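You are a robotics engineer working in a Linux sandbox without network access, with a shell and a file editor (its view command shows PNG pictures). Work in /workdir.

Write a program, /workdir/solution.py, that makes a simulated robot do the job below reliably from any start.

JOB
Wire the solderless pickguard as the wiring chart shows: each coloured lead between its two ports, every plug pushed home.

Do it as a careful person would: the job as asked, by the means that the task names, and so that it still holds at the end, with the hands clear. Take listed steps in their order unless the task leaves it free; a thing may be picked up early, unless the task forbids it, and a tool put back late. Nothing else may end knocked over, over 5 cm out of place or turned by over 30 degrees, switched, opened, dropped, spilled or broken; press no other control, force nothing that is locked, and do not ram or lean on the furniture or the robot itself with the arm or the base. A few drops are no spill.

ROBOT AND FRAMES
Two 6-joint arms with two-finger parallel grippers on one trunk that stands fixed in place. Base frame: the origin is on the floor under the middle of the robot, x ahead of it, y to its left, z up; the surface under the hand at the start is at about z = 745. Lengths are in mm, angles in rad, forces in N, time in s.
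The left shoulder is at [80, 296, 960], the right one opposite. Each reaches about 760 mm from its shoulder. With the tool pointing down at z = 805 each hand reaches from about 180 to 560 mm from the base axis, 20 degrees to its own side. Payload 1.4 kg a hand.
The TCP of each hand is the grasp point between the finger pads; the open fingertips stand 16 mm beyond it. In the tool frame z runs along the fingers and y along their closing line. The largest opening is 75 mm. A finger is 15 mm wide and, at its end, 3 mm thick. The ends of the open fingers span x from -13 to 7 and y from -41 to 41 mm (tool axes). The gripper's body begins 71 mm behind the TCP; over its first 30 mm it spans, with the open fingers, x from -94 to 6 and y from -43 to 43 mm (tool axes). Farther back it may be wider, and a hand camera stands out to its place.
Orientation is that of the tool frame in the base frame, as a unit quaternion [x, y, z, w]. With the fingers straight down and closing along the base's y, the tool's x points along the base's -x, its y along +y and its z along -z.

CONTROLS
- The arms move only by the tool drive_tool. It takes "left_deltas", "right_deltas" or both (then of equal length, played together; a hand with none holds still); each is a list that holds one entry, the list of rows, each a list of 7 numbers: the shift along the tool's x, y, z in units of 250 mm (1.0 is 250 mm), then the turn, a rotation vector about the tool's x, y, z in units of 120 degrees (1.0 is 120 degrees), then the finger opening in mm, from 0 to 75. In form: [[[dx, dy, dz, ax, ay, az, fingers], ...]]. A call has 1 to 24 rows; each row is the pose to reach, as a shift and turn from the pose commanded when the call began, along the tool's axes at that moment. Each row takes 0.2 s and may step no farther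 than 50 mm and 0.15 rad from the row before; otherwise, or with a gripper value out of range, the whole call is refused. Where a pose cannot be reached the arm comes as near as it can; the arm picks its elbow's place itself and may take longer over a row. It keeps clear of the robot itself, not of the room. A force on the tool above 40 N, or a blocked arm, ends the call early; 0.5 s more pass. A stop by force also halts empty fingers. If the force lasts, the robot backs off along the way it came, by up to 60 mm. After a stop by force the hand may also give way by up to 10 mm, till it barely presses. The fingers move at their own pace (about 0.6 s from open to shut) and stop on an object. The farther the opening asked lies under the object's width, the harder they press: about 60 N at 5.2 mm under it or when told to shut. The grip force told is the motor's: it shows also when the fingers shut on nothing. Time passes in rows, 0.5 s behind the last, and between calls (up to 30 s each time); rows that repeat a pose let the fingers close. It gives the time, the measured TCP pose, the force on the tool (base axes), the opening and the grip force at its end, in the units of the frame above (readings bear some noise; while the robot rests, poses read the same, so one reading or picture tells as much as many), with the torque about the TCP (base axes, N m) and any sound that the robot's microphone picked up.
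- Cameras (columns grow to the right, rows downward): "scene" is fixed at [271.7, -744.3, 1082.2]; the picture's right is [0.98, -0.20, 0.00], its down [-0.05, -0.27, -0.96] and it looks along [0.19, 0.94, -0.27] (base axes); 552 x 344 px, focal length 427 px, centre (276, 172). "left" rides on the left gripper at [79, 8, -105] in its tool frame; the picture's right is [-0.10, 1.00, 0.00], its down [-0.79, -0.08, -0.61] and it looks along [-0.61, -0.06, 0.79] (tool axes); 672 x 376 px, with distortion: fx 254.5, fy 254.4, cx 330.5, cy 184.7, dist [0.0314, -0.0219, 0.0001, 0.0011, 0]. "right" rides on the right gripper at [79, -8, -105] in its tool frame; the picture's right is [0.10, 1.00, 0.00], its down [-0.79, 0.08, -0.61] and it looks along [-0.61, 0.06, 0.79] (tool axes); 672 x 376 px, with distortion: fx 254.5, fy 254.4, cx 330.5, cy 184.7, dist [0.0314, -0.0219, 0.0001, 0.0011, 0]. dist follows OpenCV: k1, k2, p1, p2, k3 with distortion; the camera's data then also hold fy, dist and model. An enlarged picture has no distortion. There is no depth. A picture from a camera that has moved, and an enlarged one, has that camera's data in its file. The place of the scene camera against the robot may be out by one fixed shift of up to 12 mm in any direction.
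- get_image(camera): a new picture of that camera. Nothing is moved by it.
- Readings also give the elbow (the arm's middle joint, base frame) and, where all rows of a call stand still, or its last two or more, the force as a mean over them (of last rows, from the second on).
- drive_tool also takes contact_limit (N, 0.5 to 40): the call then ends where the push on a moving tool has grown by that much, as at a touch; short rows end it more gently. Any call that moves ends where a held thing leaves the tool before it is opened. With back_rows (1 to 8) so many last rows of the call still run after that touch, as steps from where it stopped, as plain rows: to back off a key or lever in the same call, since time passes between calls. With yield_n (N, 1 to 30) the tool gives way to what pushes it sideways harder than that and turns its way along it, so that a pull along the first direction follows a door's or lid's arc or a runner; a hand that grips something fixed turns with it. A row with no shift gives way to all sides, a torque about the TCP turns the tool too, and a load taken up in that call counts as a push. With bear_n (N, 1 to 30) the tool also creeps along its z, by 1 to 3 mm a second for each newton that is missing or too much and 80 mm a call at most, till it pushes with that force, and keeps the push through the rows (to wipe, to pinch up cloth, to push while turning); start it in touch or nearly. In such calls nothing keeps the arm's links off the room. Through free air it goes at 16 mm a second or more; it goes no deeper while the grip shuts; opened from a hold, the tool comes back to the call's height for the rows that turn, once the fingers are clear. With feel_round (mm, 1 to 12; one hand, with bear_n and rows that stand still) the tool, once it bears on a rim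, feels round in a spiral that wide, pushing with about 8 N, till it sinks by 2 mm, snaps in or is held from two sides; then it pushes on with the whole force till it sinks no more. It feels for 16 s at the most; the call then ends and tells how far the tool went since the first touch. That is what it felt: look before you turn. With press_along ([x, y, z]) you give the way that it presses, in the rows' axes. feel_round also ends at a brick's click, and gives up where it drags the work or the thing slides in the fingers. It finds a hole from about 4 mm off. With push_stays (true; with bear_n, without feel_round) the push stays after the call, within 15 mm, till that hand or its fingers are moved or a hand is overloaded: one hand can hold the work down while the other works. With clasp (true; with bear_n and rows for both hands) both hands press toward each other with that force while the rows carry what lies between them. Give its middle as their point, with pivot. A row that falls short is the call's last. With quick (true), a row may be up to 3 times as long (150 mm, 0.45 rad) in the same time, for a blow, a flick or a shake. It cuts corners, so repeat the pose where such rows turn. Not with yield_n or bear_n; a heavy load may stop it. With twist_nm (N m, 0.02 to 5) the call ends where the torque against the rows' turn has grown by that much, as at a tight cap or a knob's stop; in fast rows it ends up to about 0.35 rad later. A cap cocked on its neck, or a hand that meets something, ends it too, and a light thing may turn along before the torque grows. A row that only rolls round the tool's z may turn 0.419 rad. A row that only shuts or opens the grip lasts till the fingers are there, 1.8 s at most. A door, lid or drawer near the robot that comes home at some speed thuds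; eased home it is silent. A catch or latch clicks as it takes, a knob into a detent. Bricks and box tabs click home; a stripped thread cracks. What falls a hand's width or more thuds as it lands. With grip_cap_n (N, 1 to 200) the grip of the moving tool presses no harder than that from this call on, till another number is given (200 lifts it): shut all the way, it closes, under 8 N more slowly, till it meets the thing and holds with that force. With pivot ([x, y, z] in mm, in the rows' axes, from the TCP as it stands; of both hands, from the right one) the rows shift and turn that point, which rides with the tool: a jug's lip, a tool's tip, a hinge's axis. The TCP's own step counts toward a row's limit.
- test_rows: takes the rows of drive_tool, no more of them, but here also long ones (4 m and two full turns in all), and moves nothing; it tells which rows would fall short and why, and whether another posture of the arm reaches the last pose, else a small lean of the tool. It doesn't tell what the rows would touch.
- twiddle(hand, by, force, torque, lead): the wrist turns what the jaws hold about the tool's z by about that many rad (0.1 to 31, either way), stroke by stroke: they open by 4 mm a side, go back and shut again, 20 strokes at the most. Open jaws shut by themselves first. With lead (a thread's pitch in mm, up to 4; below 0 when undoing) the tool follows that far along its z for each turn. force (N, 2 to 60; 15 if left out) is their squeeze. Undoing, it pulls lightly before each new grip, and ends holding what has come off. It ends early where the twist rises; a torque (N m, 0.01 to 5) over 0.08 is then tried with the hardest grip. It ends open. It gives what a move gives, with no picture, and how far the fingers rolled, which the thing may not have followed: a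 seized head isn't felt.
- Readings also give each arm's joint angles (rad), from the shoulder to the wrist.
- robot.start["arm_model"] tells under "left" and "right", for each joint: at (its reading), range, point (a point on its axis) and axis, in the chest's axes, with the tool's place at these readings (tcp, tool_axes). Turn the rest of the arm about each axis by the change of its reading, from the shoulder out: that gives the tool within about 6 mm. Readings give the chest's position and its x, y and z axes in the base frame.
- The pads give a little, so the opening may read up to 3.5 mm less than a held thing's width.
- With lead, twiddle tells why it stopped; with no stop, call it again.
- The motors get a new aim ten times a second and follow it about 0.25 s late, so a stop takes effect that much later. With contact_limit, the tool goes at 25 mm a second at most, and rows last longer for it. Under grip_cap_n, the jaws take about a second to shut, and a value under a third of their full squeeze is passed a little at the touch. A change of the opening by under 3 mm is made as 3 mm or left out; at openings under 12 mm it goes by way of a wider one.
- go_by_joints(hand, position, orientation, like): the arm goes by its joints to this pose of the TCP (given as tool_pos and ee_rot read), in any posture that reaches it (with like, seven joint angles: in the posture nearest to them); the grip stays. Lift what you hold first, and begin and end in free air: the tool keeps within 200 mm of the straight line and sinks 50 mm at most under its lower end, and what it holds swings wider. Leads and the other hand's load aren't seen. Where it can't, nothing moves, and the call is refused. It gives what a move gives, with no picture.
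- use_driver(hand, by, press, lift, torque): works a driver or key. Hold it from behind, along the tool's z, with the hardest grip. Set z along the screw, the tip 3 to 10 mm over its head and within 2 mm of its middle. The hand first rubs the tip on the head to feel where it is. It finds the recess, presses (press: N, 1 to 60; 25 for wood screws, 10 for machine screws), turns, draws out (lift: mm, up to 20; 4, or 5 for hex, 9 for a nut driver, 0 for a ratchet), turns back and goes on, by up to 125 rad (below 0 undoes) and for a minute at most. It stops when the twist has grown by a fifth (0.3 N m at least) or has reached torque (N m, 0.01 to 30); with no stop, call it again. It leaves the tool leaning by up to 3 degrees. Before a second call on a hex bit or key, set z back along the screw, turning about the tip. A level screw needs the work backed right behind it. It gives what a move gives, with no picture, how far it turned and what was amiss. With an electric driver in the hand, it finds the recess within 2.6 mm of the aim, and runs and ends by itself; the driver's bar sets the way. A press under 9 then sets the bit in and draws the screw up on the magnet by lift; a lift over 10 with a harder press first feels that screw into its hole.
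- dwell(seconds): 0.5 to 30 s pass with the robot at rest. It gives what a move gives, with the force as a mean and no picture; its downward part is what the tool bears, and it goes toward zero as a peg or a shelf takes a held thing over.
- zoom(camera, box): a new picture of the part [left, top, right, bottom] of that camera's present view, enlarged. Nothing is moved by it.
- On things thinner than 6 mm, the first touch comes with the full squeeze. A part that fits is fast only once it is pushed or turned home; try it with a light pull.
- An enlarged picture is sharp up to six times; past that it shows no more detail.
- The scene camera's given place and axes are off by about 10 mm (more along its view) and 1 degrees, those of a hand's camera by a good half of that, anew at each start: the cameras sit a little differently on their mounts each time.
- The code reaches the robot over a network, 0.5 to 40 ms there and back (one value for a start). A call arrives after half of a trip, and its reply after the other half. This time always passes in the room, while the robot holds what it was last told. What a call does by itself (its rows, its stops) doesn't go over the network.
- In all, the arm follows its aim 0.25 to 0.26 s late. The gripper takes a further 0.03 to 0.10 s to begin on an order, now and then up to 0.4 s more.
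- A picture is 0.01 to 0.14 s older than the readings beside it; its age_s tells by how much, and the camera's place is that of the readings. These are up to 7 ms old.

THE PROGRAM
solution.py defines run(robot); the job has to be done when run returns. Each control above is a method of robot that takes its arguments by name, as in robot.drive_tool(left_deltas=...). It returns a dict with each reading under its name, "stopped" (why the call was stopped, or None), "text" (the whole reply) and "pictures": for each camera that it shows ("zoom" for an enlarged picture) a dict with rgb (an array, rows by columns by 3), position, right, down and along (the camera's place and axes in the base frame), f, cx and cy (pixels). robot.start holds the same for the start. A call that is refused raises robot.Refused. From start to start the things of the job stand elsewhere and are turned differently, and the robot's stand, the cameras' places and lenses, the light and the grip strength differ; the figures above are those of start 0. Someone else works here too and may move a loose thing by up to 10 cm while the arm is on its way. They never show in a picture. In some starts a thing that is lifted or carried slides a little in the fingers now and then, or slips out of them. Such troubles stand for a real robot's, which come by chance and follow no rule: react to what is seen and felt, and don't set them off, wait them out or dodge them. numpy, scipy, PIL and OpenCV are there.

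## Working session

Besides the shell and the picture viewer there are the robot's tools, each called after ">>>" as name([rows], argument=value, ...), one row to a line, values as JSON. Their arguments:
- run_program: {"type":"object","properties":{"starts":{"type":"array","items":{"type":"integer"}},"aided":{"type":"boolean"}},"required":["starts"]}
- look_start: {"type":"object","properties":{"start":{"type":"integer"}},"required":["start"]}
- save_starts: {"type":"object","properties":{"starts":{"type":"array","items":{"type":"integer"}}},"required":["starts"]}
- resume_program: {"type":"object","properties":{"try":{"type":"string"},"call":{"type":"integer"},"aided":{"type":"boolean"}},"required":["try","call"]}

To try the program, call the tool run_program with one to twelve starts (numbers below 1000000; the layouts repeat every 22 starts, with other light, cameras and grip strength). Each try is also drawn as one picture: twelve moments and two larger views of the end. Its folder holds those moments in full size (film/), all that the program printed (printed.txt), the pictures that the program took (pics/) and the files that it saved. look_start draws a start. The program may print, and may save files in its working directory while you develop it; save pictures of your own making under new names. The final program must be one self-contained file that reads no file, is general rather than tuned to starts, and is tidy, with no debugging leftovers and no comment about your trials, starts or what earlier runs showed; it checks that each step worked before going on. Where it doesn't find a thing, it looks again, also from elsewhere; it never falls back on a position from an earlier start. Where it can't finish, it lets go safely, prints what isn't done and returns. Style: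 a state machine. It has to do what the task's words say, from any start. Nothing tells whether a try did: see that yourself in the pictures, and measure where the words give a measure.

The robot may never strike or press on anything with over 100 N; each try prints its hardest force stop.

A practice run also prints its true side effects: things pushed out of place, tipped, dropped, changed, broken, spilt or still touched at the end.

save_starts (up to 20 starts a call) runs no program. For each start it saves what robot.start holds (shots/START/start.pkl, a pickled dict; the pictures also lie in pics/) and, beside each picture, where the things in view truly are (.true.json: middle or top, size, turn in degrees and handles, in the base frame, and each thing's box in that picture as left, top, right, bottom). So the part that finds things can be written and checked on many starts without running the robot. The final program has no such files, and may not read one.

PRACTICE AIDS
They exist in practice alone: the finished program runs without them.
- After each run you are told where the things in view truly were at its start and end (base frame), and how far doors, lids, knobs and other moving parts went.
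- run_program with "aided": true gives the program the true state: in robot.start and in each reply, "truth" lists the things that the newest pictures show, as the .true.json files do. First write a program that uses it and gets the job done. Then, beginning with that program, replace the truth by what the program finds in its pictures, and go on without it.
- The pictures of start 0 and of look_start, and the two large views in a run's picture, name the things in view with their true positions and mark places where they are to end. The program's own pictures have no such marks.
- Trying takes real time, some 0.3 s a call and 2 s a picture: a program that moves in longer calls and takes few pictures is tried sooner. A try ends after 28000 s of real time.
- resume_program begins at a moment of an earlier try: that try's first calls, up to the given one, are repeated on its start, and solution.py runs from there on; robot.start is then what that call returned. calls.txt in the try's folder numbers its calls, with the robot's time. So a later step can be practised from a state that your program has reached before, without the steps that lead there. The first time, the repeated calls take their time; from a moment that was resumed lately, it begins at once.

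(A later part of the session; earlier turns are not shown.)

```bash
cd /workdir && cat dev/hand.py dev/bench.py
```

```text
from vision import *

# ---------------------------------------------------------------------------
# One arm with its gripper and camera
# ---------------------------------------------------------------------------


class Trouble(Exception):
    """A step did not work."""


class Stopped(Trouble):
    """The robot ended a move early."""


class Missed(Trouble):
    """A plug did not go into its port."""


class OutOfReach(Trouble):
    """An arm fell short of a row; `row` tells of which."""

    def __init__(self, name, row):
        super().__init__(f"the {name} hand cannot reach where it is to go")
        self.row = row


def pointing(place, lean=0.0, yaw=0.0):
    """The tool frame with the fingers down, leaning away from the robot by `lean` degrees."""
    return shift(*place) @ turn("z", yaw) @ turn("y", 180 - lean)


def play(moves):
    """Play a row for each aim in `moves`, a list of aims for each hand."""
    lead = next(iter(moves))
    for first in range(0, len(moves[lead]), 24):
        parts = {hand: aims[first:first + 24] for hand, aims in moves.items()}
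        reply = lead.robot.drive_tool(**{f"{hand.name}_deltas": [[hand.row(aim) for aim in part]] for hand, part in parts.items()})
        short = re.search(r"(left|right) hand out of reach\D*(\d+)", reply["text"])
        for hand in lead.bench.hands:
            hand.take(reply)
        lead.bench.sounds += " ".join(re.findall(r"heard:.*", reply["text"]))
        for hand, part in parts.items():
            hand.aim = hand.read @ twist(hand.lag) if reply["stopped"] or short else part[-1]
        lead.bench.note('drive', lead, reply=reply)  # DEV
        if reply["stopped"]:
            raise Stopped(reply["stopped"])
        if short:
            raise OutOfReach(short[1], first + int(short[2]) - 1)


def rows_through(moves, pace):
    """Fill in rows between the aims, as many for each hand."""
    rows = {hand: [] for hand in moves}
    for aims in zip(*moves.values()):
        starts = [rows[hand][-1] if rows[hand] else hand.aim for hand in moves]
        steps = np.array([untwist(inv(start) @ aim) for start, aim in zip(starts, aims)])
        n = int((np.linalg.norm(steps.reshape(-1, 2, 3), axis=2) / (pace, 0.11)).max()) + 1
        for hand, start, aim in zip(moves, starts, aims):
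            rows[hand] += [blend(start, aim, (k + 1) / n) for k in range(n)]
    return rows


def go_together(moves, pace=25.0):
    """Take one hand or both through free air along poses. A piece of the way that is out of reach is cut."""
    rows = rows_through({hand: [hand.aim_for(pose) for pose in poses] for hand, poses in moves.items()}, pace)
    for cut in (2, 3, 4, 6, None):
        try:
            play(rows)
            break
        except OutOfReach as trouble:
            if all(np.linalg.norm((hand.aim - aims[-1])[:3, 3]) < 12 for hand, aims in rows.items()):
                break
            if cut is None:
                raise
            rows = rows_through({hand: aims[trouble.row + cut:] or aims[-1:] for hand, aims in rows.items()}, pace)
    for hand in moves:
        hand.note_lag(0.4)
        hand.creeps = 0


class Hand:
    """Frames are in the board's frame, except `read` and `aim`, which are the robot's own figures."""

    MAX_LAG = np.array([10, 10, 10, 0.05, 0.05, 0.05])
    NOISE = np.array([0.8, 0.8, 0.8, 0.0044, 0.0044, 0.0044])
    PLAY = np.array([0.01, 0.004, 0.004, 0.008, 0.018, 0.018])

    def __init__(self, robot, name, bench):
        self.robot, self.name, self.bench = robot, name, bench
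        self.side = 1 if name == "left" else -1
        self.chain = Chain(robot.start["arm_model"][name], robot.start)
        self.take(robot.start)
        self.aim, self.opening, self.lag, self.creeps = self.read.copy(), 75.0, np.zeros(6), 0
        self.given_mount = self.mount = inv(self.read) @ Shot(robot.start["pictures"][name]).read
        self.mount_share = 0.3
        self.fixes, self.fault_sizes, self.latest = [], np.zeros(30), (np.zeros(3), np.zeros(6))
        self.plug, self.hold, self.square, self.missed = None, None, False, False
        self.wide, self.close, self.white = None, None, None

    @property
    def other(self):
        return next(hand for hand in self.bench.hands if hand is not self)

    def take(self, reply):
        get = lambda key: reply[f"{self.name}_{key}"]
        self.read = frame(Rot.from_quat(get("ee_rot")).as_matrix(), get("tool_pos"))
        self.width, self.force = get("gripper_width"), np.array(get("wrist_force"))
        self.joints = np.array(get("joint angles"))[self.chain.used]

    # The readings are some millimetres and degrees out. Each fix by the camera tells by how much.
    # The arm's faults are estimated from all fixes, and what they leave unexplained holds near the last one.

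    def error(self, read, q):
        at, rest = self.latest
        return twist(self.chain.faults(q) @ self.fault_sizes + rest * np.exp(-np.sum((read[:3, 3] - at) ** 2) / 70 ** 2))

    def learn(self, pose, keep=True):
        at, faults = self.read[:3, 3].copy(), self.chain.faults(self.joints)
        error = untwist(inv(self.bench.base @ self.read) @ pose)
        if keep:
            self.fixes = [fix for fix in self.fixes if np.linalg.norm(fix[0] - at) > 12]
            self.fixes.append((at, faults / self.NOISE[:, None], error / self.NOISE))
            A, b = np.vstack([fix[1] for fix in self.fixes]), np.hstack([fix[2] for fix in self.fixes])
            weight = np.ones(len(b))
            for _ in range(3):
                self.fault_sizes = np.linalg.solve((A.T * weight) @ A + np.eye(A.shape[1]), (A.T * weight) @ b)
                weight = 1 / (1 + ((A @ self.fault_sizes - b) / 3) ** 2)
        self.latest = at, error - faults @ self.fault_sizes

    @property
    def pose(self):
        return self.bench.base @ self.read @ self.error(self.read, self.joints)

    def reading_for(self, pose):
        plain, q = inv(self.bench.base) @ pose, self.joints
        read = plain @ inv(self.error(self.read, q))
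        for _ in range(2):
            q = self.chain.inverse(read, q)[0]
            read = plain @ inv(self.error(read, q))
        return read

    def room(self, pose):
        return self.chain.room(self.reading_for(pose), self.joints)

    def swing(self, start, goal):
        """Poses from a start to a goal along which all joints turn evenly, so that none is asked beyond its end."""
        ends = [self.chain.inverse(self.reading_for(pose), self.joints)[0] for pose in (start, goal)]
        reads = [(self.chain.forward(q)[0], q) for q in np.linspace(*ends, 6)]
        return [self.bench.base @ read @ self.error(read, q) for read, q in reads]

    # Moving. The soft joints come to rest short of their aim, by `lag`.

    def aim_for(self, pose):
        return self.reading_for(pose) @ twist(self.lag)

    def note_lag(self, gain):
        self.lag += gain * np.clip(untwist(inv(self.read) @ self.aim) - self.lag, -self.MAX_LAG, self.MAX_LAG)

    def row(self, aim):
        step = untwist(inv(self.aim) @ aim) / ([250] * 3 + [2 * np.pi / 3] * 3)
        return [*map(float, step), self.opening]

    def go(self, poses, opening=None, pace=25.0):
        self.opening = self.opening if opening is None else float(opening)
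        go_together({self: poses}, pace)

    def go_base(self, poses, opening=None, pace=40.0):
        self.go([self.bench.base @ pose for pose in poses], opening, pace)

    def settle(self):
        play({self: [self.aim] * 3})

    def grip(self, opening):
        self.opening = float(opening)
        self.settle()

    def upward(self, mm):
        """The shift that takes an aim up by so much."""
        return shift(*(self.read[:3, :3] @ self.pose[2, :3] * mm))

    def rise(self, mm, pace=2.0):
        play(rows_through({self: [self.upward(mm) @ self.aim]}, pace))

    def creep(self, pose, beyond=0.0):
        """Come down to a pose close by, and `beyond` it, with the play of each joint always taken up the same way."""
        aim = self.aim_for(pose)
        q = self.chain.inverse(aim, self.joints)[0]
        J = self.chain.forward(q)[1]
        lift = np.linalg.lstsq(J, (0, 0, 6, 0, 0, 0), rcond=None)[0].clip(-0.05, 0.05)
        back = lift + self.PLAY * (1, *np.sign(lift[1:4]), -np.sign(J[:3, 0] @ J[:3, 4]), 1)
        near = [aim @ inv(self.chain.forward(q)[0]) @ self.chain.forward(q + k * back)[0] for k in (1, 0.7, 0.45, 0.25, 0.1, 0)]
        down = [self.upward(-mm) @ aim for mm in np.linspace(0, beyond, int(np.ceil(beyond / 1.5)) + 1)[1:]]
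        play({self: rows_through({self: near[:1]}, 8)[self] + near + down})
        if not beyond:
            self.creeps += 1
            self.note_lag(1 / min(self.creeps, 5))

    # Looking

    def shot(self, point=None, zoom=1.0):
        """A picture, enlarged about a point given in the tool's frame."""
        box = np.array([0, 0, 672, 376])
        if point is not None:
            seen, half = apply(inv(self.mount), point), np.array([336, 189]) / zoom
            middle = np.clip(seen[:2] / seen[2] * 254.5 + (330.5, 184.7), half, box[2:] - half)
            box = np.r_[middle - half, middle + half]
        picture = self.robot.zoom(camera=self.name, box=[int(v) for v in box])["pictures"]["zoom"]
        shot = Shot(picture)
        shot.picture = picture  # DEV
        return self.mask(shot)

    def mask(self, shot, margin=1.2):
        """Mark where the grippers hide the view; the margin is in mm at the fingertips."""
        hulls = [apply(inv(self.mount), hull) for hull in hand_hulls(self.width)]
        beside = inv(self.pose @ self.mount) @ self.other.pose
        if np.linalg.norm(beside[:3, 3]) < 260:
            hulls += [hull for hull in (apply(beside, h) for h in hand_hulls(self.other.width)) if hull[:, 2].min() > 10]
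        shot.covered = shot.silhouette(hulls, margin * shot.f / 145)
        return shot

    def calibrate(self):
        """Find the camera's place on the gripper from the look of the fingertips. Tells whether they showed well."""
        shot, edges, fits = self.shot((0, 0, 8), 2.2), finger_edges(self.width), []
        shot.covered[:] = 0
        for depth in range(-18, 19, 6):
            start = self.given_mount @ shift(0, 0, depth)
            start = slid(start, shot, Trace(shot, edges, start).best_shift(shot.f * 0.1), 140 - depth)
            fits.append(Fit([shot], lambda eye: edges, self.given_mount, doubt(np.eye(4), 10, 0.7), (6, 4, 3, 2, 2), start))
        best = max(fits, key=lambda fit: fit.good)
        self.bench.note('calibrate', self, fit=best)  # DEV
        if best.share > self.mount_share:
            self.mount, self.mount_share = best.camera, best.share
        return best.share > 0.75

    def fit_board(self, prior, information, reach, step, variants):
        """The best fit of the board to the wide picture, searched within `reach` pixels of each variant of the prior."""
        starts = []
        for camera in (prior @ variant for variant in variants):
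            trace = Trace(self.wide, self.bench.edges(camera[:3, 3]), camera)
            if len(trace) < 60:
                raise Trouble(f"the {self.name} camera does not face the board")
            score, pixels = trace.match(reach, step)
            starts.append((score, slid(camera, self.wide, pixels, np.median(trace.edges.point[:, 2]))))
        fits = [Fit([self.wide], self.bench.edges, prior, information, (7, 5, 4, 3, 2, 2), start)
                for _, start in sorted(starts, key=lambda item: -item[0])[:4]]
        return max(fits, key=lambda fit: fit.share)

    def sight_board(self):
        """Take a wide picture and fit the board to it, searching farther if it is not where it is expected."""
        self.wide, prior = self.shot(), self.pose @ self.mount
        fit = self.fit_board(prior, doubt(inv(self.mount), 4, 1.5), 8, 1, [np.eye(4)])
        if fit.share < 0.62:
            variants = [shift(0, 0, depth) @ turn("z", roll) for depth in (-15, 0, 15) for roll in (-4, 0, 4)]
            fit = max(fit, self.fit_board(prior, doubt(inv(self.mount), 15, 4), 45, 3, variants), key=lambda fit: fit.share)
        return fit

    def fix(self, close=None, keep=True):
        """Find the tool's pose from a picture of the board; with `close`, also from an enlarged one about that point."""
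        fit = self.sight_board()
        if fit.share < 0.48 or np.linalg.norm((fit.camera @ inv(self.mount) - self.pose)[:3, 3]) > 5:
            self.bench.note('again', self, fit=fit)  # DEV
            self.settle()
            fit = self.sight_board()
        prior = self.pose @ self.mount  # DEV
        if fit.share < 0.48:
            self.bench.note('lost', self, fit=fit)  # DEV
            raise Trouble(f"the {self.name} camera does not recognise the board")
        if close is not None:
            fit = self.look_closely(close, fit.camera)
        self.bench.note('fix', self, fit=fit, prior=prior, close=close)  # DEV
        self.learn(fit.camera @ inv(self.mount), keep)

    def look_closely(self, point, camera):
        """Enlarge the view about a point, and fit the board to that and to the wide picture."""
        self.close = self.shot(point, 5.5)
        return Fit([self.wide, self.close], self.bench.edges, camera, doubt(inv(self.mount), 4, 1.5), (4, 3, 2, 2))
from hand import *

# ---------------------------------------------------------------------------
# What is known of the bench
# ---------------------------------------------------------------------------


class Plug:
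    """`facing` is 1 where the cord leaves along the board's x, and -1 where it leaves against it.

    `hanging` is the direction, in the plug's frame, that points up when it hangs from its cord.
    """

    def __init__(self, colour, facing, hole):
        self.colour, self.facing, self.hole = colour, facing, hole
        self.row, self.hanging = HOLES[hole][1], STRAIGHT
        self.proud, self.presses, self.looks, self.releases = False, 0, 0, 0

    def frame_in(self, hole, height=0.0):
        return shift(*(HOLES[hole] + height * UP)) @ turn("z", 90 - 90 * self.facing)


class Bench:
    def __init__(self):
        self.base = np.eye(4)
        self.hands, self.plugs, self.sounds = [], [], ""
        self.fixed_edges, self.fixed_boxes = board_model()
        self.plug_edges = Edges.box((-5, 5, -6, 6, 0, BODY), ANY, 2.0, 1.0)
        self.note = lambda *a, **k: None  # DEV

    def partner(self, plug):
        return next(other for other in self.plugs if other.colour == plug.colour and other is not plug)

    def boxes(self):
        plugs = [np.repeat(HOLES[plug.hole], 2) + (-5, 5, -6, 6, 0, BODY) for plug in self.plugs if plug.hole]
        return np.vstack([self.fixed_boxes, *plugs])

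    def edges(self, eye):
        """The edges that show from a place."""
        plugs = [self.plug_edges.moved(shift(*HOLES[plug.hole])) for plug in self.plugs if plug.hole]
        edges = Edges.join([self.fixed_edges, *plugs]).seen_from(eye)
        surface = edges.point + unit(edges.out) * (edges.round[:, None] + 0.2)
        return edges[~behind(surface, eye, self.boxes())]

    def clear_height(self, places, reach=14.0):
        """The top of whatever stands within `reach` of each place."""
        boxes, xy = self.boxes(), np.asarray(places)[:, None, :2]
        gap = np.linalg.norm(np.maximum(0, np.maximum(boxes[:, [0, 2]] - xy, xy - boxes[:, [1, 3]])), axis=2)
        return np.where(gap < reach, boxes[:, 5], 0).max(1)


def board_candidates(shot):
    """Likely frames of the board in the base frame, from the pattern of its green circuit boards."""
    cell, level = 3.0, 745 + DECK
    x, y = np.mgrid[100:760:cell, -450:450:cell]
    seen = apply(inv(shot.read), np.stack([x, y, np.full_like(x, level)], -1))
    pixels = shot.project(seen)
    rgb = shot.sample(shot.smooth, pixels) / np.median(shot.smooth.max(2))
    visible = shot.inside(pixels) & (seen[..., 2] > 50) & (shot.sample(shot.covered, pixels) == 0)
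    green = np.clip(((rgb[..., 1] - rgb[..., 0]) / (rgb.sum(2) + 0.15) - 0.02) * 12, 0, 1)
    evidence = np.where(visible, green - 0.3, 0).astype(np.float32)
    found = []
    for yaw in range(-24, 25, 4):
        grid = np.mgrid[-60:61, -60:61].transpose(1, 2, 0) * cell @ turn("z", yaw)[:2, :2]
        u, v = grid[..., 0], grid[..., 1]
        pattern = np.any([(u > a) & (u < b) & (v > c) & (v < d) for a, b, c, d in CIRCUIT_BOARDS], 0).astype(np.float32)
        pattern -= 0.7 * cv2.GaussianBlur(pattern, (0, 0), 5)
        score = cv2.filter2D(evidence, -1, pattern, borderType=cv2.BORDER_CONSTANT)
        at = np.unravel_index(score.argmax(), score.shape)
        found.append((score[at], shift(x[at], y[at], level - DECK) @ turn("z", yaw)))
    return [board for _, board in sorted(found, key=lambda item: -item[0])[:3]]


def find_board(shot, bench):
    """The best fit of the board's edges to a picture taken from above."""
    fits = []
    for board in board_candidates(shot):
        for rise in (-14, 0, 14):
            camera = inv(board) @ shot.read
            middle = apply(inv(camera), (-45, -20, DECK))
            camera = camera @ shift(*(-unit(middle) * rise))
            trace = Trace(shot, bench.edges(camera[:3, 3]), camera)
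            if len(trace) > 300:
                start = slid(camera, shot, trace.best_shift(7), middle[2])
                fits.append(Fit([shot], bench.edges, camera, doubt(shift(*middle), 15, 5), (7, 6, 5, 4, 3, 3, 2, 2), start))
                if fits[-1].share > 0.66:
                    return fits[-1]
    return max((fit for fit in fits if fit.share > 0.5), key=lambda fit: fit.good, default=None)


def colour_at(shot, camera, points):
    """The middle colour that a picture shows at some points; None if most are hidden."""
    seen = apply(inv(camera), points)
    pixels = shot.project(seen)[None]
    shown = (seen[:, 2] > 30) & shot.inside(pixels)[0] & (shot.sample(shot.covered, pixels)[0] == 0)
    return np.median(shot.sample(shot.smooth, pixels)[0, shown], 0) if shown.mean() > 0.3 else None


def white_of(hand):
    """The colour of the ports' white tops in the hand's last wide picture."""
    rims = [HOLES[port] + (x, y, 0) for port in PORTS for x, y in ((-6, -6), (-6, 6), (-5, 0), (0, 7), (0, -7))]
    camera = hand.pose @ hand.mount
    colours = [colour_at(hand.wide, camera, points) for points in np.reshape(rims, (len(PORTS), -1, 3))]
    return np.percentile([colour for colour in colours if colour is not None], 60, axis=0)


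def unlike(rgb, colour):
    """How far colours, as shares of white, are from a named one, in usual deviations."""
    rgb, known = np.maximum(rgb, 0.02), np.array(COLOURS[colour])
    total = rgb.sum(-1)
    hue = np.linalg.norm(rgb / total[..., None] - known / known.sum(), axis=-1)
    return np.hypot(hue / 0.035, np.log(total / known.sum()) / 0.35)


def read_racks(hands):
    """The colour of the lead in each row of the racks; None if too many rows are hidden."""
    inside = np.mgrid[-2:3:2, -2:3:2, 7:14:3].reshape(3, -1).T
    names, cost = list(CHART), np.zeros((len(RACK_ROWS), len(CHART)))
    for row, y in enumerate(RACK_ROWS):
        hand = hands[y < 0]
        seen = [colour_at(hand.wide, hand.pose @ hand.mount, inside + (x, y, RACK_TOP)) for x in RACK_ENDS]
        seen = [rgb / hand.white for rgb in seen if rgb is not None]
        if seen:
            rgb = max(seen, key=lambda rgb: unlike(rgb, "wood"))
            cost[row] = [min(unlike(rgb, name), 6) for name in names]
    rows, columns = linear_sum_assignment(cost)
    hands[0].bench.note('colours', cost=np.round(cost[rows, columns], 1), names=[names[column] for column in columns])  # DEV
    return [names[column] for column in columns] if (~cost.any(1)).sum() < 2 else None
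```

```bash
cd /workdir && cat dev/plugs.py dev/skills.py
```

```text
from bench import *

# ---------------------------------------------------------------------------
# Seeing plugs: in a hole, between the pads, and free
# ---------------------------------------------------------------------------


def sight_standing(hand, plug, camera):
    """The frame of a plug in its hole, from the last enlarged picture; None if it is not there."""
    fits, loose = [], plug.hole in RACK_HOLES
    for yaw in (0, -18, 18) if loose else (0,):
        prior = inv(plug.frame_in(plug.hole) @ turn("z", yaw)) @ camera
        information = doubt(inv(prior), *(((1.2, 1.2, 0.4), (4, 4, 10)) if loose else ((0.05, 0.3, 1.5), (1, 0.3, 2))))
        fits.append(Fit([hand.close], standing_plug, prior, information, (14, 10, 6, 4, 3, 2, 2)))
    best = max(fits, key=lambda fit: fit.good)
    hand.bench.note('standing', hand, fit=best, plug=plug, frame=camera @ inv(best.camera))  # DEV
    return camera @ inv(best.camera) if best.share > 0.36 and best.count > 50 else None


def sight_held(hand):
    """Find how the plug sits between the pads, from its four level edges in the last enlarged picture.

    How far it is from the camera hardly shows, and is kept; but a long shift is taken as a slide along its axis.
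    """
    shot, eye, middle = hand.close, hand.mount[:3, 3], apply(hand.hold, MIDDLE)
    sight = unit((middle - eye) * (1, 0, 1))
    across, steps, clear = np.cross((0, 1, 0), sight), np.arange(-24, 24, 0.1), []
    for strip in (np.arange(-2.4, 2.5, 0.2), np.r_[-5.1:-4.1:0.1, 4.2:5.2:0.1]):
        grid = middle + steps[:, None, None] * across + strip[:, None] * (0, 1, 0)
        profile = np.log(shot.sample(shot.smooth, shot.project(apply(inv(hand.mount), grid))) + 12).mean(1)
        change = np.linalg.norm(np.roll(profile, 3, 0) - np.roll(profile, -3, 0), axis=1)
        clear.append(change / (change + 0.17))
    corners = (-1.6, 0, -6.6), (-4, 0, 1), (-4.45, 0, BODY), (4, 0, 15.8)
    tilts, shifts = np.arange(-15, 15.1, 0.5), np.arange(-7, 7.01, 0.1)
    seen = np.array([apply(about(middle, turn("y", tilt)) @ hand.hold, corners) for tilt in tilts]) - eye
    places = (seen @ across + (0.4, 1, 0, -1)) / (seen @ sight) * ((middle - eye) @ sight)
    score = sum(np.interp(places[:, k, None] + shifts, steps, profile)
                for k, profile in enumerate((clear[0], clear[1], (clear[0] + clear[1]) / 2, clear[1])))
    i, j = np.unravel_index((score - 0.03 * shifts ** 2 - 0.013 * tilts[:, None] ** 2).argmax(), score.shape)
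    near, axis = np.clip(shifts[j], -2, 2), hand.hold[:3, 2]
    hand.hold = shift(*(near * across + (shifts[j] - near) * axis / (axis @ across))) @ about(middle, turn("y", tilts[i])) @ hand.hold
    hand.bench.note('held', hand, hold=hand.hold, a=shifts[j], t=tilts[i], sc=score[i, j], pics=[shot.picture['index']])  # DEV


def likeness(rgb, colour):
    """From 1 to 0: how like a lead's colour some colours, as shares of white, are."""
    return 1 / (1 + (unlike(rgb, colour) / 3.5) ** 4)


@lru_cache(None)
def plug_looks():
    """A free plug in many attitudes, seen along z: its turn, and for each of its features a place, a map and a weight."""
    looks = []
    for k in range(200):
        view = Rot.from_euler("YZ", (np.arccos(1 - (k + 0.5) / 100), 2.39996 * k)).as_matrix()
        edges = plug_outline(MIDDLE - 180 * view[2])
        across = np.cross(edges.along, view[2])
        length = np.linalg.norm(across, axis=1).cumsum()
        some = np.searchsorted(length, (np.arange(40) + 0.5) / 40 * length[-1])
        edges, across = edges[some], unit(across[some])
        outward = across * np.sign((across * edges.out).sum(1, keepdims=True))
        points = np.vstack([edges.point + outward * (edges.round[:, None] + mm) for mm in (0, -1.5, 1.5)]) - MIDDLE
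        points /= 1 + points @ view[2][:, None] / 180
        parts, weights = 8 + edges.colour.argmin(1), np.float32(np.repeat((1, 0.6, -0.6), 40) * (length[-1] * STEP) ** 0.3)
        for roll in range(0, 360, 12):
            R = turn("z", roll)[:3, :3] @ view
            directions = np.round(np.arctan2(edges.along @ R[1], edges.along @ R[0]) / np.pi * 8).astype(int) % 8
            looks.append((R, points @ R[:2].T, np.r_[directions, parts, parts], weights))
    return looks


class PlugSearch:
    """The search for a free plug in an enlarged picture, near a frame that it is expected to have before the camera.

    `parts` is a second picture. What stands out from the background, and has the lead's colour or is black, shows in its red
    or its green; its blue shows the lead's colour alone.
    """

    def __init__(self, shot, white, colour, expected, trust):
        self.shot, self.parts, self.expected, self.trust, self.fits = shot, copy(shot), expected, trust, []
        self.point = apply(expected, MIDDLE)
        self.pixels_per_mm = shot.f / self.point[2]
        background = cv2.medianBlur(shot.rgb, min(int(24 * self.pixels_per_mm) * 2 + 1, 255))
        change = np.log((shot.smooth + 12) / (background + 12.0))
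        apart = (change.mean(2) / 0.2) ** 2 + change.var(2) / 0.042 ** 2
        body = likeness(shot.smooth / white, colour)
        nose = (1 - body * (colour != "black")) / (1 + ((shot.smooth / white).mean(2) / 0.33) ** 6)
        self.parts.smooth = np.float32(np.dstack([apart / (1 + apart), body, nose]) @ ((60, 60, 0), (40, 0, 100), (0, 40, 0)))

    def feature_maps(self, plane, half):
        """For each square mm of a plane before the camera: the edges in eight directions, the body and the nose."""
        shot, grid = self.shot, np.mgrid[-half:half + 1, -half:half + 1, 0:1].reshape(3, 2 * half + 1, -1).T
        pixels = shot.project(apply(plane, grid))
        rgb, parts = (shot.sample(cv2.GaussianBlur(image, (0, 0), 0.4 * self.pixels_per_mm), pixels)
                      for image in (shot.smooth, self.parts.smooth))
        gx, gy = (cv2.Sobel(np.log(rgb + 12), -1, *d, ksize=1) for d in ((1, 0), (0, 1)))
        change = np.array([np.linalg.norm(gy * np.cos(a) - gx * np.sin(a), axis=2) for a in np.arange(8) * np.pi / 8])
        change = np.maximum(0, change - np.roll(change, 4, 0))
        maps = [*(cv2.GaussianBlur(c / (c + 0.15), (0, 0), 0.5) for c in change), parts[..., 0] / 100, parts[..., 1] / 100]
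        return np.float32(maps) * (shot.inside(pixels) & (shot.sample(shot.covered, pixels) == 0))

    def guesses(self, reach, spread):
        """Frames that the plug may have, within `reach` mm and `spread` degrees of the expected one."""
        right, found, guesses = unit(np.cross((0, 1, 0), self.point)), [], []
        plane = frame(np.c_[right, np.cross(unit(self.point), right), unit(self.point)], self.point)
        windows = sliding_window_view(self.feature_maps(plane, reach + 25), (2 * reach + 1,) * 2, (1, 2))
        attitude = (inv(plane) @ self.expected)[:3, :3]
        for R, places, kinds, weights in plug_looks():
            for scale in (0.88, 1.0, 1.14) if (R * attitude).sum() > 0.99 + 2 * np.cos(spread * DEGREE) else ():
                x, y = np.round(places.T * scale).astype(int) + 25
                score = np.tensordot(weights, windows[kinds, y, x], 1)
                found.append((score.max(), np.unravel_index(score.argmax(), score.shape), scale, R))
        for _, (row, column), scale, R in sorted(found, key=lambda item: -item[0])[:500]:
            plug = frame(plane[:3, :3] @ R, apply(plane, (column - reach, row - reach, 0)) / scale) @ shift(*-MIDDLE)
            if all(angle(plug, other) > 20 or np.linalg.norm((plug - other)[:2, 3]) > 8 for other in guesses):
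                guesses.append(plug)
            if len(guesses) > spread / 5:
                break
        return guesses

    def fit(self, start, way=0):
        """Fit the plug from a guess of its frame: by its outline first (way 0), or by edges farther off (1) or near (2).

        The merit counts the length of the edges that are found, against those that are missing, and the outline's contrast.
        """
        mm, prior = self.pixels_per_mm, inv(start)
        information = doubt(start @ shift(*MIDDLE), 12, 10)
        rough = Fit([self.parts], plug_outline, prior, information, () if way else np.ceil(np.array((3, 2.2, 1.5, 1)) * mm))
        reaches = np.geomspace(max(3, (0.7, 2.4, 0.9)[way] * mm), 2, 7 if way else 4).round()
        fit = Fit([self.shot], loose_plug, prior, information, reaches, rough.camera)
        if fit.count < 60:
            return
        trace, plug = fit.traces[0], inv(fit.camera)
        edges, view = trace.edges, unit(trace.edges.point)
        length = np.linalg.norm(np.cross(edges.along, view), axis=1) * STEP * self.point[2] / edges.point[:, 2] / 50
        found = np.minimum(1, 3 * fit.clear) / (1 + (fit.miss / max(0.9, 0.16 * mm)) ** 4)
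        inside, outside = self.shot.sample(self.parts.smooth, [trace.pixels + s * mm * trace.normal for s in (-1, 1)]) / 100
        contrast = np.where(apply(fit.camera, edges.point)[:, 2] < 0, *(inside - outside).T[1::-1])
        facing = np.clip(np.minimum(-(edges.front * view).sum(1), (edges.back * view).sum(1)) / 0.15, 0, 1)
        fit.merit = length @ np.where(edges.round > 0, found - 0.4 + 0.7 * contrast, (found - 0.1) * facing)
        fit.likeness = inside[:, 2].mean()
        fit.surprise = min(1, angle(plug, self.expected) / 60) + ((plug - self.expected)[2, 3] / 60) ** 2
        self.fits.append(fit)

    def best(self, number):
        """The best fits that differ from each other."""
        best = []
        for fit in sorted(self.fits, key=lambda fit: self.trust * fit.surprise - fit.merit):
            if len(best) < number and all(angle(fit.camera, other.camera) > 8 for other in best):
                best.append(fit)
        return best

    def run(self, reach, spread):
        """The best fit, or None. The body looks alike from several sides, so the best ones are also tried turned over."""
        guesses, dice = self.guesses(reach, spread), np.random.default_rng(0)
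        guesses += [shift(*(apply(guess, MIDDLE) - self.point)) @ self.expected for guess in (self.expected, *guesses[:2])]
        for guess, way in product(guesses, (0, 1)):
            self.fit(guess, way)
        for fit, yaw, flip in product(self.best(2), (0, 90, 180, 270), (0, 180)):
            self.fit(inv(fit.camera) @ about(MIDDLE, turn("z", yaw) @ turn("x", flip)))
        for _ in range(3):
            for fit, way in product(self.best(3), (0, 1, 2) * 2):
                jolt = about(MIDDLE, twist(dice.normal(0, (0.7, 0.7, 0.7, 0.14, 0.14, 0.14))))
                self.fit(shift(*(self.point * dice.normal(0, 0.05))) @ inv(fit.camera) @ jolt, way)
        return next(iter(self.best(1)), None)


def sight_loose(hand, colour, expected, reach, spread, trust):
    """The frame of a free plug, or None. It is searched within `reach` mm and `spread` degrees of an expected frame.

    `trust` is how much the expected attitude and distance count.
    """
    camera = hand.pose @ hand.mount
    expected = inv(camera) @ expected
    shot = hand.shot(apply(hand.mount @ expected, MIDDLE), np.clip(0.72 * expected[2, 3] / (reach + 14), 1.5, 5.5))
    best = PlugSearch(shot, hand.white, colour, expected, trust).run(reach, spread)
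    best and hand.bench.note('loose', hand, fit=best, frame=camera @ inv(best.camera), expected=expected, merit=best.merit, colour=colour, white=hand.white, args=(reach, spread, trust))  # DEV
    return camera @ inv(best.camera) if best and best.merit > 0.4 and best.likeness > 0.2 else None


def patches(hand, colour):
    """Places where the last wide picture shows a patch of a lead's colour, about as big as a plug; the clearest first."""
    shot, camera, bench = hand.wide, hand.pose @ hand.mount, hand.bench
    flat, boxes = np.mgrid[-190:136:2, -430:380:2].reshape(2, -1).T, bench.boxes()
    places = np.c_[flat, bench.clear_height(flat, 0.1) + 7]
    grid = places.reshape(163, -1, 3)
    seen = apply(inv(camera), grid)
    pixels = shot.project(seen)
    sockets = [apply(inv(camera), [*product(*box.reshape(3, 2))]) for box in boxes if box[5] >= PORT_TOP]
    hidden = shot.covered | shot.silhouette([hull for hull in sockets if hull[:, 2].min() > 10], 1)
    shown = shot.inside(pixels) & (seen[..., 2] > 50) & (shot.sample(hidden, pixels) == 0)
    shown &= ~behind(places, camera[:3, 3], boxes).reshape(shown.shape)
    like = np.float32(likeness(shot.sample(shot.smooth, pixels) / hand.white, colour) * shown)
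    score = cv2.blur(cv2.erode(like, np.ones((3, 3))), (3, 3)) - 1.2 * cv2.blur(like, (19, 19))
    peaks = (score > 0.2) & (score >= cv2.dilate(score, np.ones((19, 19))))
    return grid[peaks][np.argsort(-score[peaks])][:5]
from plugs import *

# ---------------------------------------------------------------------------
# Moving one plug from hole to hole
# ---------------------------------------------------------------------------

OPEN = 24.0
TRAVEL = 140.0
PADS = np.array([0.5, 0.0, 10.5])
NOSE_VIEW = (2, 0, 20)
HOVER = 3.5
LEANS = (12, 16, 20, 24, 28, 32)
AIMS = ((0.4, 0), (0.4, 0), (0.4, 0), (1.3, 0), (-0.6, 0), (0.4, 0.7), (0.4, -0.7), (2.0, 0), (-1.5, 0))


def grasp_pose(place, lean, height=0.0):
    """The tool frame that holds an upright plug standing at a place."""
    return pointing(place + (10.5 + height) * UP, lean) @ shift(*-PADS)


def upright_hold(lean):
    """A plug's frame in the tool's frame, with its cord leading away from the camera."""
    return inv(grasp_pose(np.zeros(3), lean))


def lean_of(hold):
    return np.degrees(np.arctan2(-hold[0, 2], -hold[2, 2]))


def is_square(hold):
    """Whether a hold serves to plug in: across the plug's width, from its top, and with the cord away from the camera."""
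    return hold[1, 1] > 0.9 and 5 < lean_of(hold) < 40


def width_in(hold):
    """How wide a plug is between the pads."""
    return np.abs(hold[1, :3]) @ (10, 12, NOSE + BODY)


def squared(hold):
    """A plug's frame in the tool's frame as the flat pads leave it."""
    up = unit(hold[:3, 2] * (1, 0, 1))
    side = np.array([0, np.sign(hold[1, 1]), 0])
    return frame(np.c_[np.cross(side, up), side, up], hold[:3, 3] * (1, 0, 1))


def shut_on(hand, plug, seen, square):
    """Grip a plug that has the given frame. Only a square hold, across its width and facing ahead, serves to plug it in."""
    hand.grip(0)
    if not (9.0 < hand.width < 12.2 if square else hand.width > 7):
        raise Trouble(f"the fingers did not close on the {plug.colour} plug")
    hold = inv(hand.pose) @ seen
    hand.plug, hand.hold, hand.square, hand.missed = plug, squared(hold) if square else hold, square, False


def let_go(hand):
    hand.grip(max(OPEN, hand.opening))
    hand.plug = None


def raised(pose):
    """A pose lifted to the height for travel; the hand leans more, as its wrist needs that."""
    rise = max(0, TRAVEL - pose[2, 3])
    return about(pose[:3, 3] + rise * UP, turn("y", -min(12, rise / 6))) @ shift(0, 0, rise) @ pose


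def resting_pose(hand):
    return hand.bench.base @ pointing((290, 330 * hand.side, 990), 20)


def resting(hand):
    return np.linalg.norm((hand.pose - resting_pose(hand))[:3, 3]) < 40


def rest(hand):
    """Take an empty hand up and out of the other's way."""
    if not resting(hand):
        hand.go(hand.swing(raised(hand.pose), resting_pose(hand)), pace=40)


def withdraw(hand):
    """Open the hand, draw it back along its fingers and take it out of the way."""
    let_go(hand)
    if not resting(hand):
        hand.go(hand.swing(hand.pose, hand.pose @ shift(0, 0, -40)), pace=10)
        rest(hand)


def travel(hand, goal, opening):
    """Take the empty hand up, across and down to a pose."""
    rest(hand.other)
    start = hand.pose
    if np.linalg.norm(goal[:2, 3] - start[:2, 3]) > 12:
        hand.go([raised(start), raised(goal)], opening, pace=35)
        hand.fix()
    hand.go([goal], opening)


def inspect(hand, plug, lean):
    """Look at a plug from close above its hole, if need be from two places. Gives its frame, or None if it is gone."""
    place = HOLES[plug.hole]
    for back, height in ((0, 20), (7, 34)):
        travel(hand, grasp_pose(place - (back, 0, 0), lean, height), OPEN)
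        hand.fix(apply(inv(hand.pose), place + 9 * UP))
        standing = sight_standing(hand, plug, hand.pose @ hand.mount)
        if standing is not None:
            return standing
    print(f"the {plug.colour} plug is not in {plug.hole}")
    plug.hole, plug.proud = None, False
    return None


def grasp(hand, plug, lean):
    """Grip a plug in its hole. Tells whether it stood there."""
    standing = inspect(hand, plug, lean)
    if standing is None:
        return False
    goal = grasp_pose(standing[:3, 3], lean)
    for _ in range(5):
        hand.creep(goal)
        hand.fix()
        if (np.abs(goal[:3, 3] - hand.pose[:3, 3]) < (1.4, 2.0, 1.0)).all():
            break
    shut_on(hand, plug, frame(plug.frame_in(plug.hole)[:3, :3], standing[:3, 3]), plug.facing > 0)
    return True


def draw(hand):
    """Draw the gripped plug out of its hole."""
    hand.bench.sounds = ""
    for rise in (17, 6, 6) if hand.plug.hole in PORTS else (11,):
        hand.rise(rise, pace=3)
        if "pop" in hand.bench.sounds:
            break
    hand.plug.hole, hand.plug.proud = None, False
    if hand.square:
        hand.fix(NOSE_VIEW)
        sight_held(hand)


def carry_path(bench, start, goal):
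    """Places for a held plug on its way, with its nose clear of all that stands there."""
    n = int(np.linalg.norm((goal - start)[:2]) / 8) + 2
    places = np.linspace(start, goal, n)
    need = bench.clear_height(places) + NOSE + 8
    apart = np.linalg.norm(places[:, None, :2] - places[:, :2], axis=2)
    places[:, 2] = np.maximum(places[:, 2], (need - 1.0 * apart).max(1))
    return [*places, goal]


def carry(hand, hole, way=()):
    """Bring the held plug upright over a hole, by way of other places. Up there it is tilted, if the arm needs that."""
    start, goal = hand.pose @ hand.hold, hand.plug.frame_in(hole, NOSE + 10)
    for tilt in (0, 10, 20, 30):
        stops = [frame(goal[:3, :3], place) @ turn("y", -tilt) for place in way]
        stops = [stop for stop in stops if hand.room(stop @ inv(hand.hold)) > 0.12]
        if len(stops) == len(way):
            break
    poses = []
    for a, b in zip((start, *stops), (*stops, goal)):
        places = carry_path(hand.bench, a[:3, 3], b[:3, 3])
        poses += [frame(blend(a, b, (k + 1) / len(places))[:3, :3], place) @ inv(hand.hold) for k, place in enumerate(places)]
    hand.bench.note('carry', hand, tilt=tilt, stops=len(stops), of=len(way))  # DEV
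    hand.go(poses, pace=12)
    hand.fix()


def nose_from(hand, hole):
    """Where the tip of the held plug's nose is, from the mouth of a hole."""
    return apply(hand.pose @ hand.hold, -NOSE * UP) - HOLES[hole]


def snapped(hand):
    return hand.bench.sounds.rfind("snap") > hand.bench.sounds.rfind("pop")


def rock(hand):
    """Rock a pressed plug about its nose, and ease it toward the shoulder. A soft arm jams it against the port's far wall."""
    start, inward = hand.aim, unit((hand.chain.points[0] - hand.read[:3, 3]) * (1, 1, 0))
    rocked = start @ about(apply(hand.hold, -NOSE * UP), turn("y", 4))
    play(rows_through({hand: [rocked, shift(*(3 * inward)) @ rocked, shift(*(5 * inward)) @ start, start]}, 3))


def press(hand, free, depth):
    """Push the held plug down till it resists firmly, and ease off.

    `free` is the force before any touch, and `depth` how far below the port's mouth the nose is aimed.
    """
    home = lambda: hand.plug.hole or snapped(hand)
    while hand.force[2] - free < (18 if home() else 23) and depth < 33:
        hand.rise(-4, pace=2)
        depth += 4
    hand.bench.note('push', hand, depth=depth, force=hand.force[2] - free, snapped=snapped(hand))  # DEV
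    if home():
        hand.rise(depth - NOSE - 5, pace=4)
        return
    rock(hand)
    hand.bench.note('rocked', hand, force=hand.force[2] - free, snapped=snapped(hand))  # DEV
    if not home():
        hand.rise(depth - 4, pace=4)
        depth = 4
    if home():
        press(hand, free, depth)


def line_up(hand, hole, offset):
    """Bring the held plug's nose just over a port. Gives the tool's pose for that."""
    over = lambda: shift(*offset, 0) @ hand.plug.frame_in(hole, NOSE + HOVER) @ inv(hand.hold)
    for _ in range(4):
        hand.creep(over())
        hand.fix(NOSE_VIEW)
        sight_held(hand)
        hand.bench.note('line', hand, miss=nose_from(hand, hole), F=hand.force)  # DEV
        if np.abs(nose_from(hand, hole) - (*offset, HOVER)).max() < 2.5:
            break
    while hand.creeps < 3:
        hand.creep(over())
        hand.bench.note('line', hand, miss=nose_from(hand, hole))  # DEV
    return over()


def insert(hand, hole):
    """Push the held plug home in a port. Where it lands on the rim, that tells how far from the camera it sits."""
    plug = hand.plug
    for offset in AIMS:
        over = line_up(hand, hole, offset)
        free, hand.bench.sounds = hand.force[2], ""
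        try:
            hand.creep(over, HOVER + 11)
            press(hand, free, 11)
        except Stopped:
            if not snapped(hand):
                raise
            press(hand, free, NOSE + 3)
        plug.hole = hole if snapped(hand) else None
        hand.fix(NOSE_VIEW, keep=False)
        sight_held(hand)
        height = nose_from(hand, hole)[2]
        hand.bench.note('sunk', hand, nose=nose_from(hand, hole), F=hand.force)  # DEV
        if plug.hole:
            plug.proud = height > 1.7 - NOSE
            return
        if abs(height) < 3:
            sight = unit(apply(hand.hold, -NOSE * UP) - hand.mount[:3, 3])
            hand.hold = shift(*(sight * -height / (hand.pose[2, :3] @ sight) * 0.5)) @ hand.hold
        hand.rise(12, pace=4)
    hand.square, hand.missed = not hand.missed, True
    raise Missed(f"the {plug.colour} plug does not go into {hole}")


def leave(hand):
    """Take the hand off a seated plug."""
    let_go(hand)
    hand.rise(28, pace=8)
```

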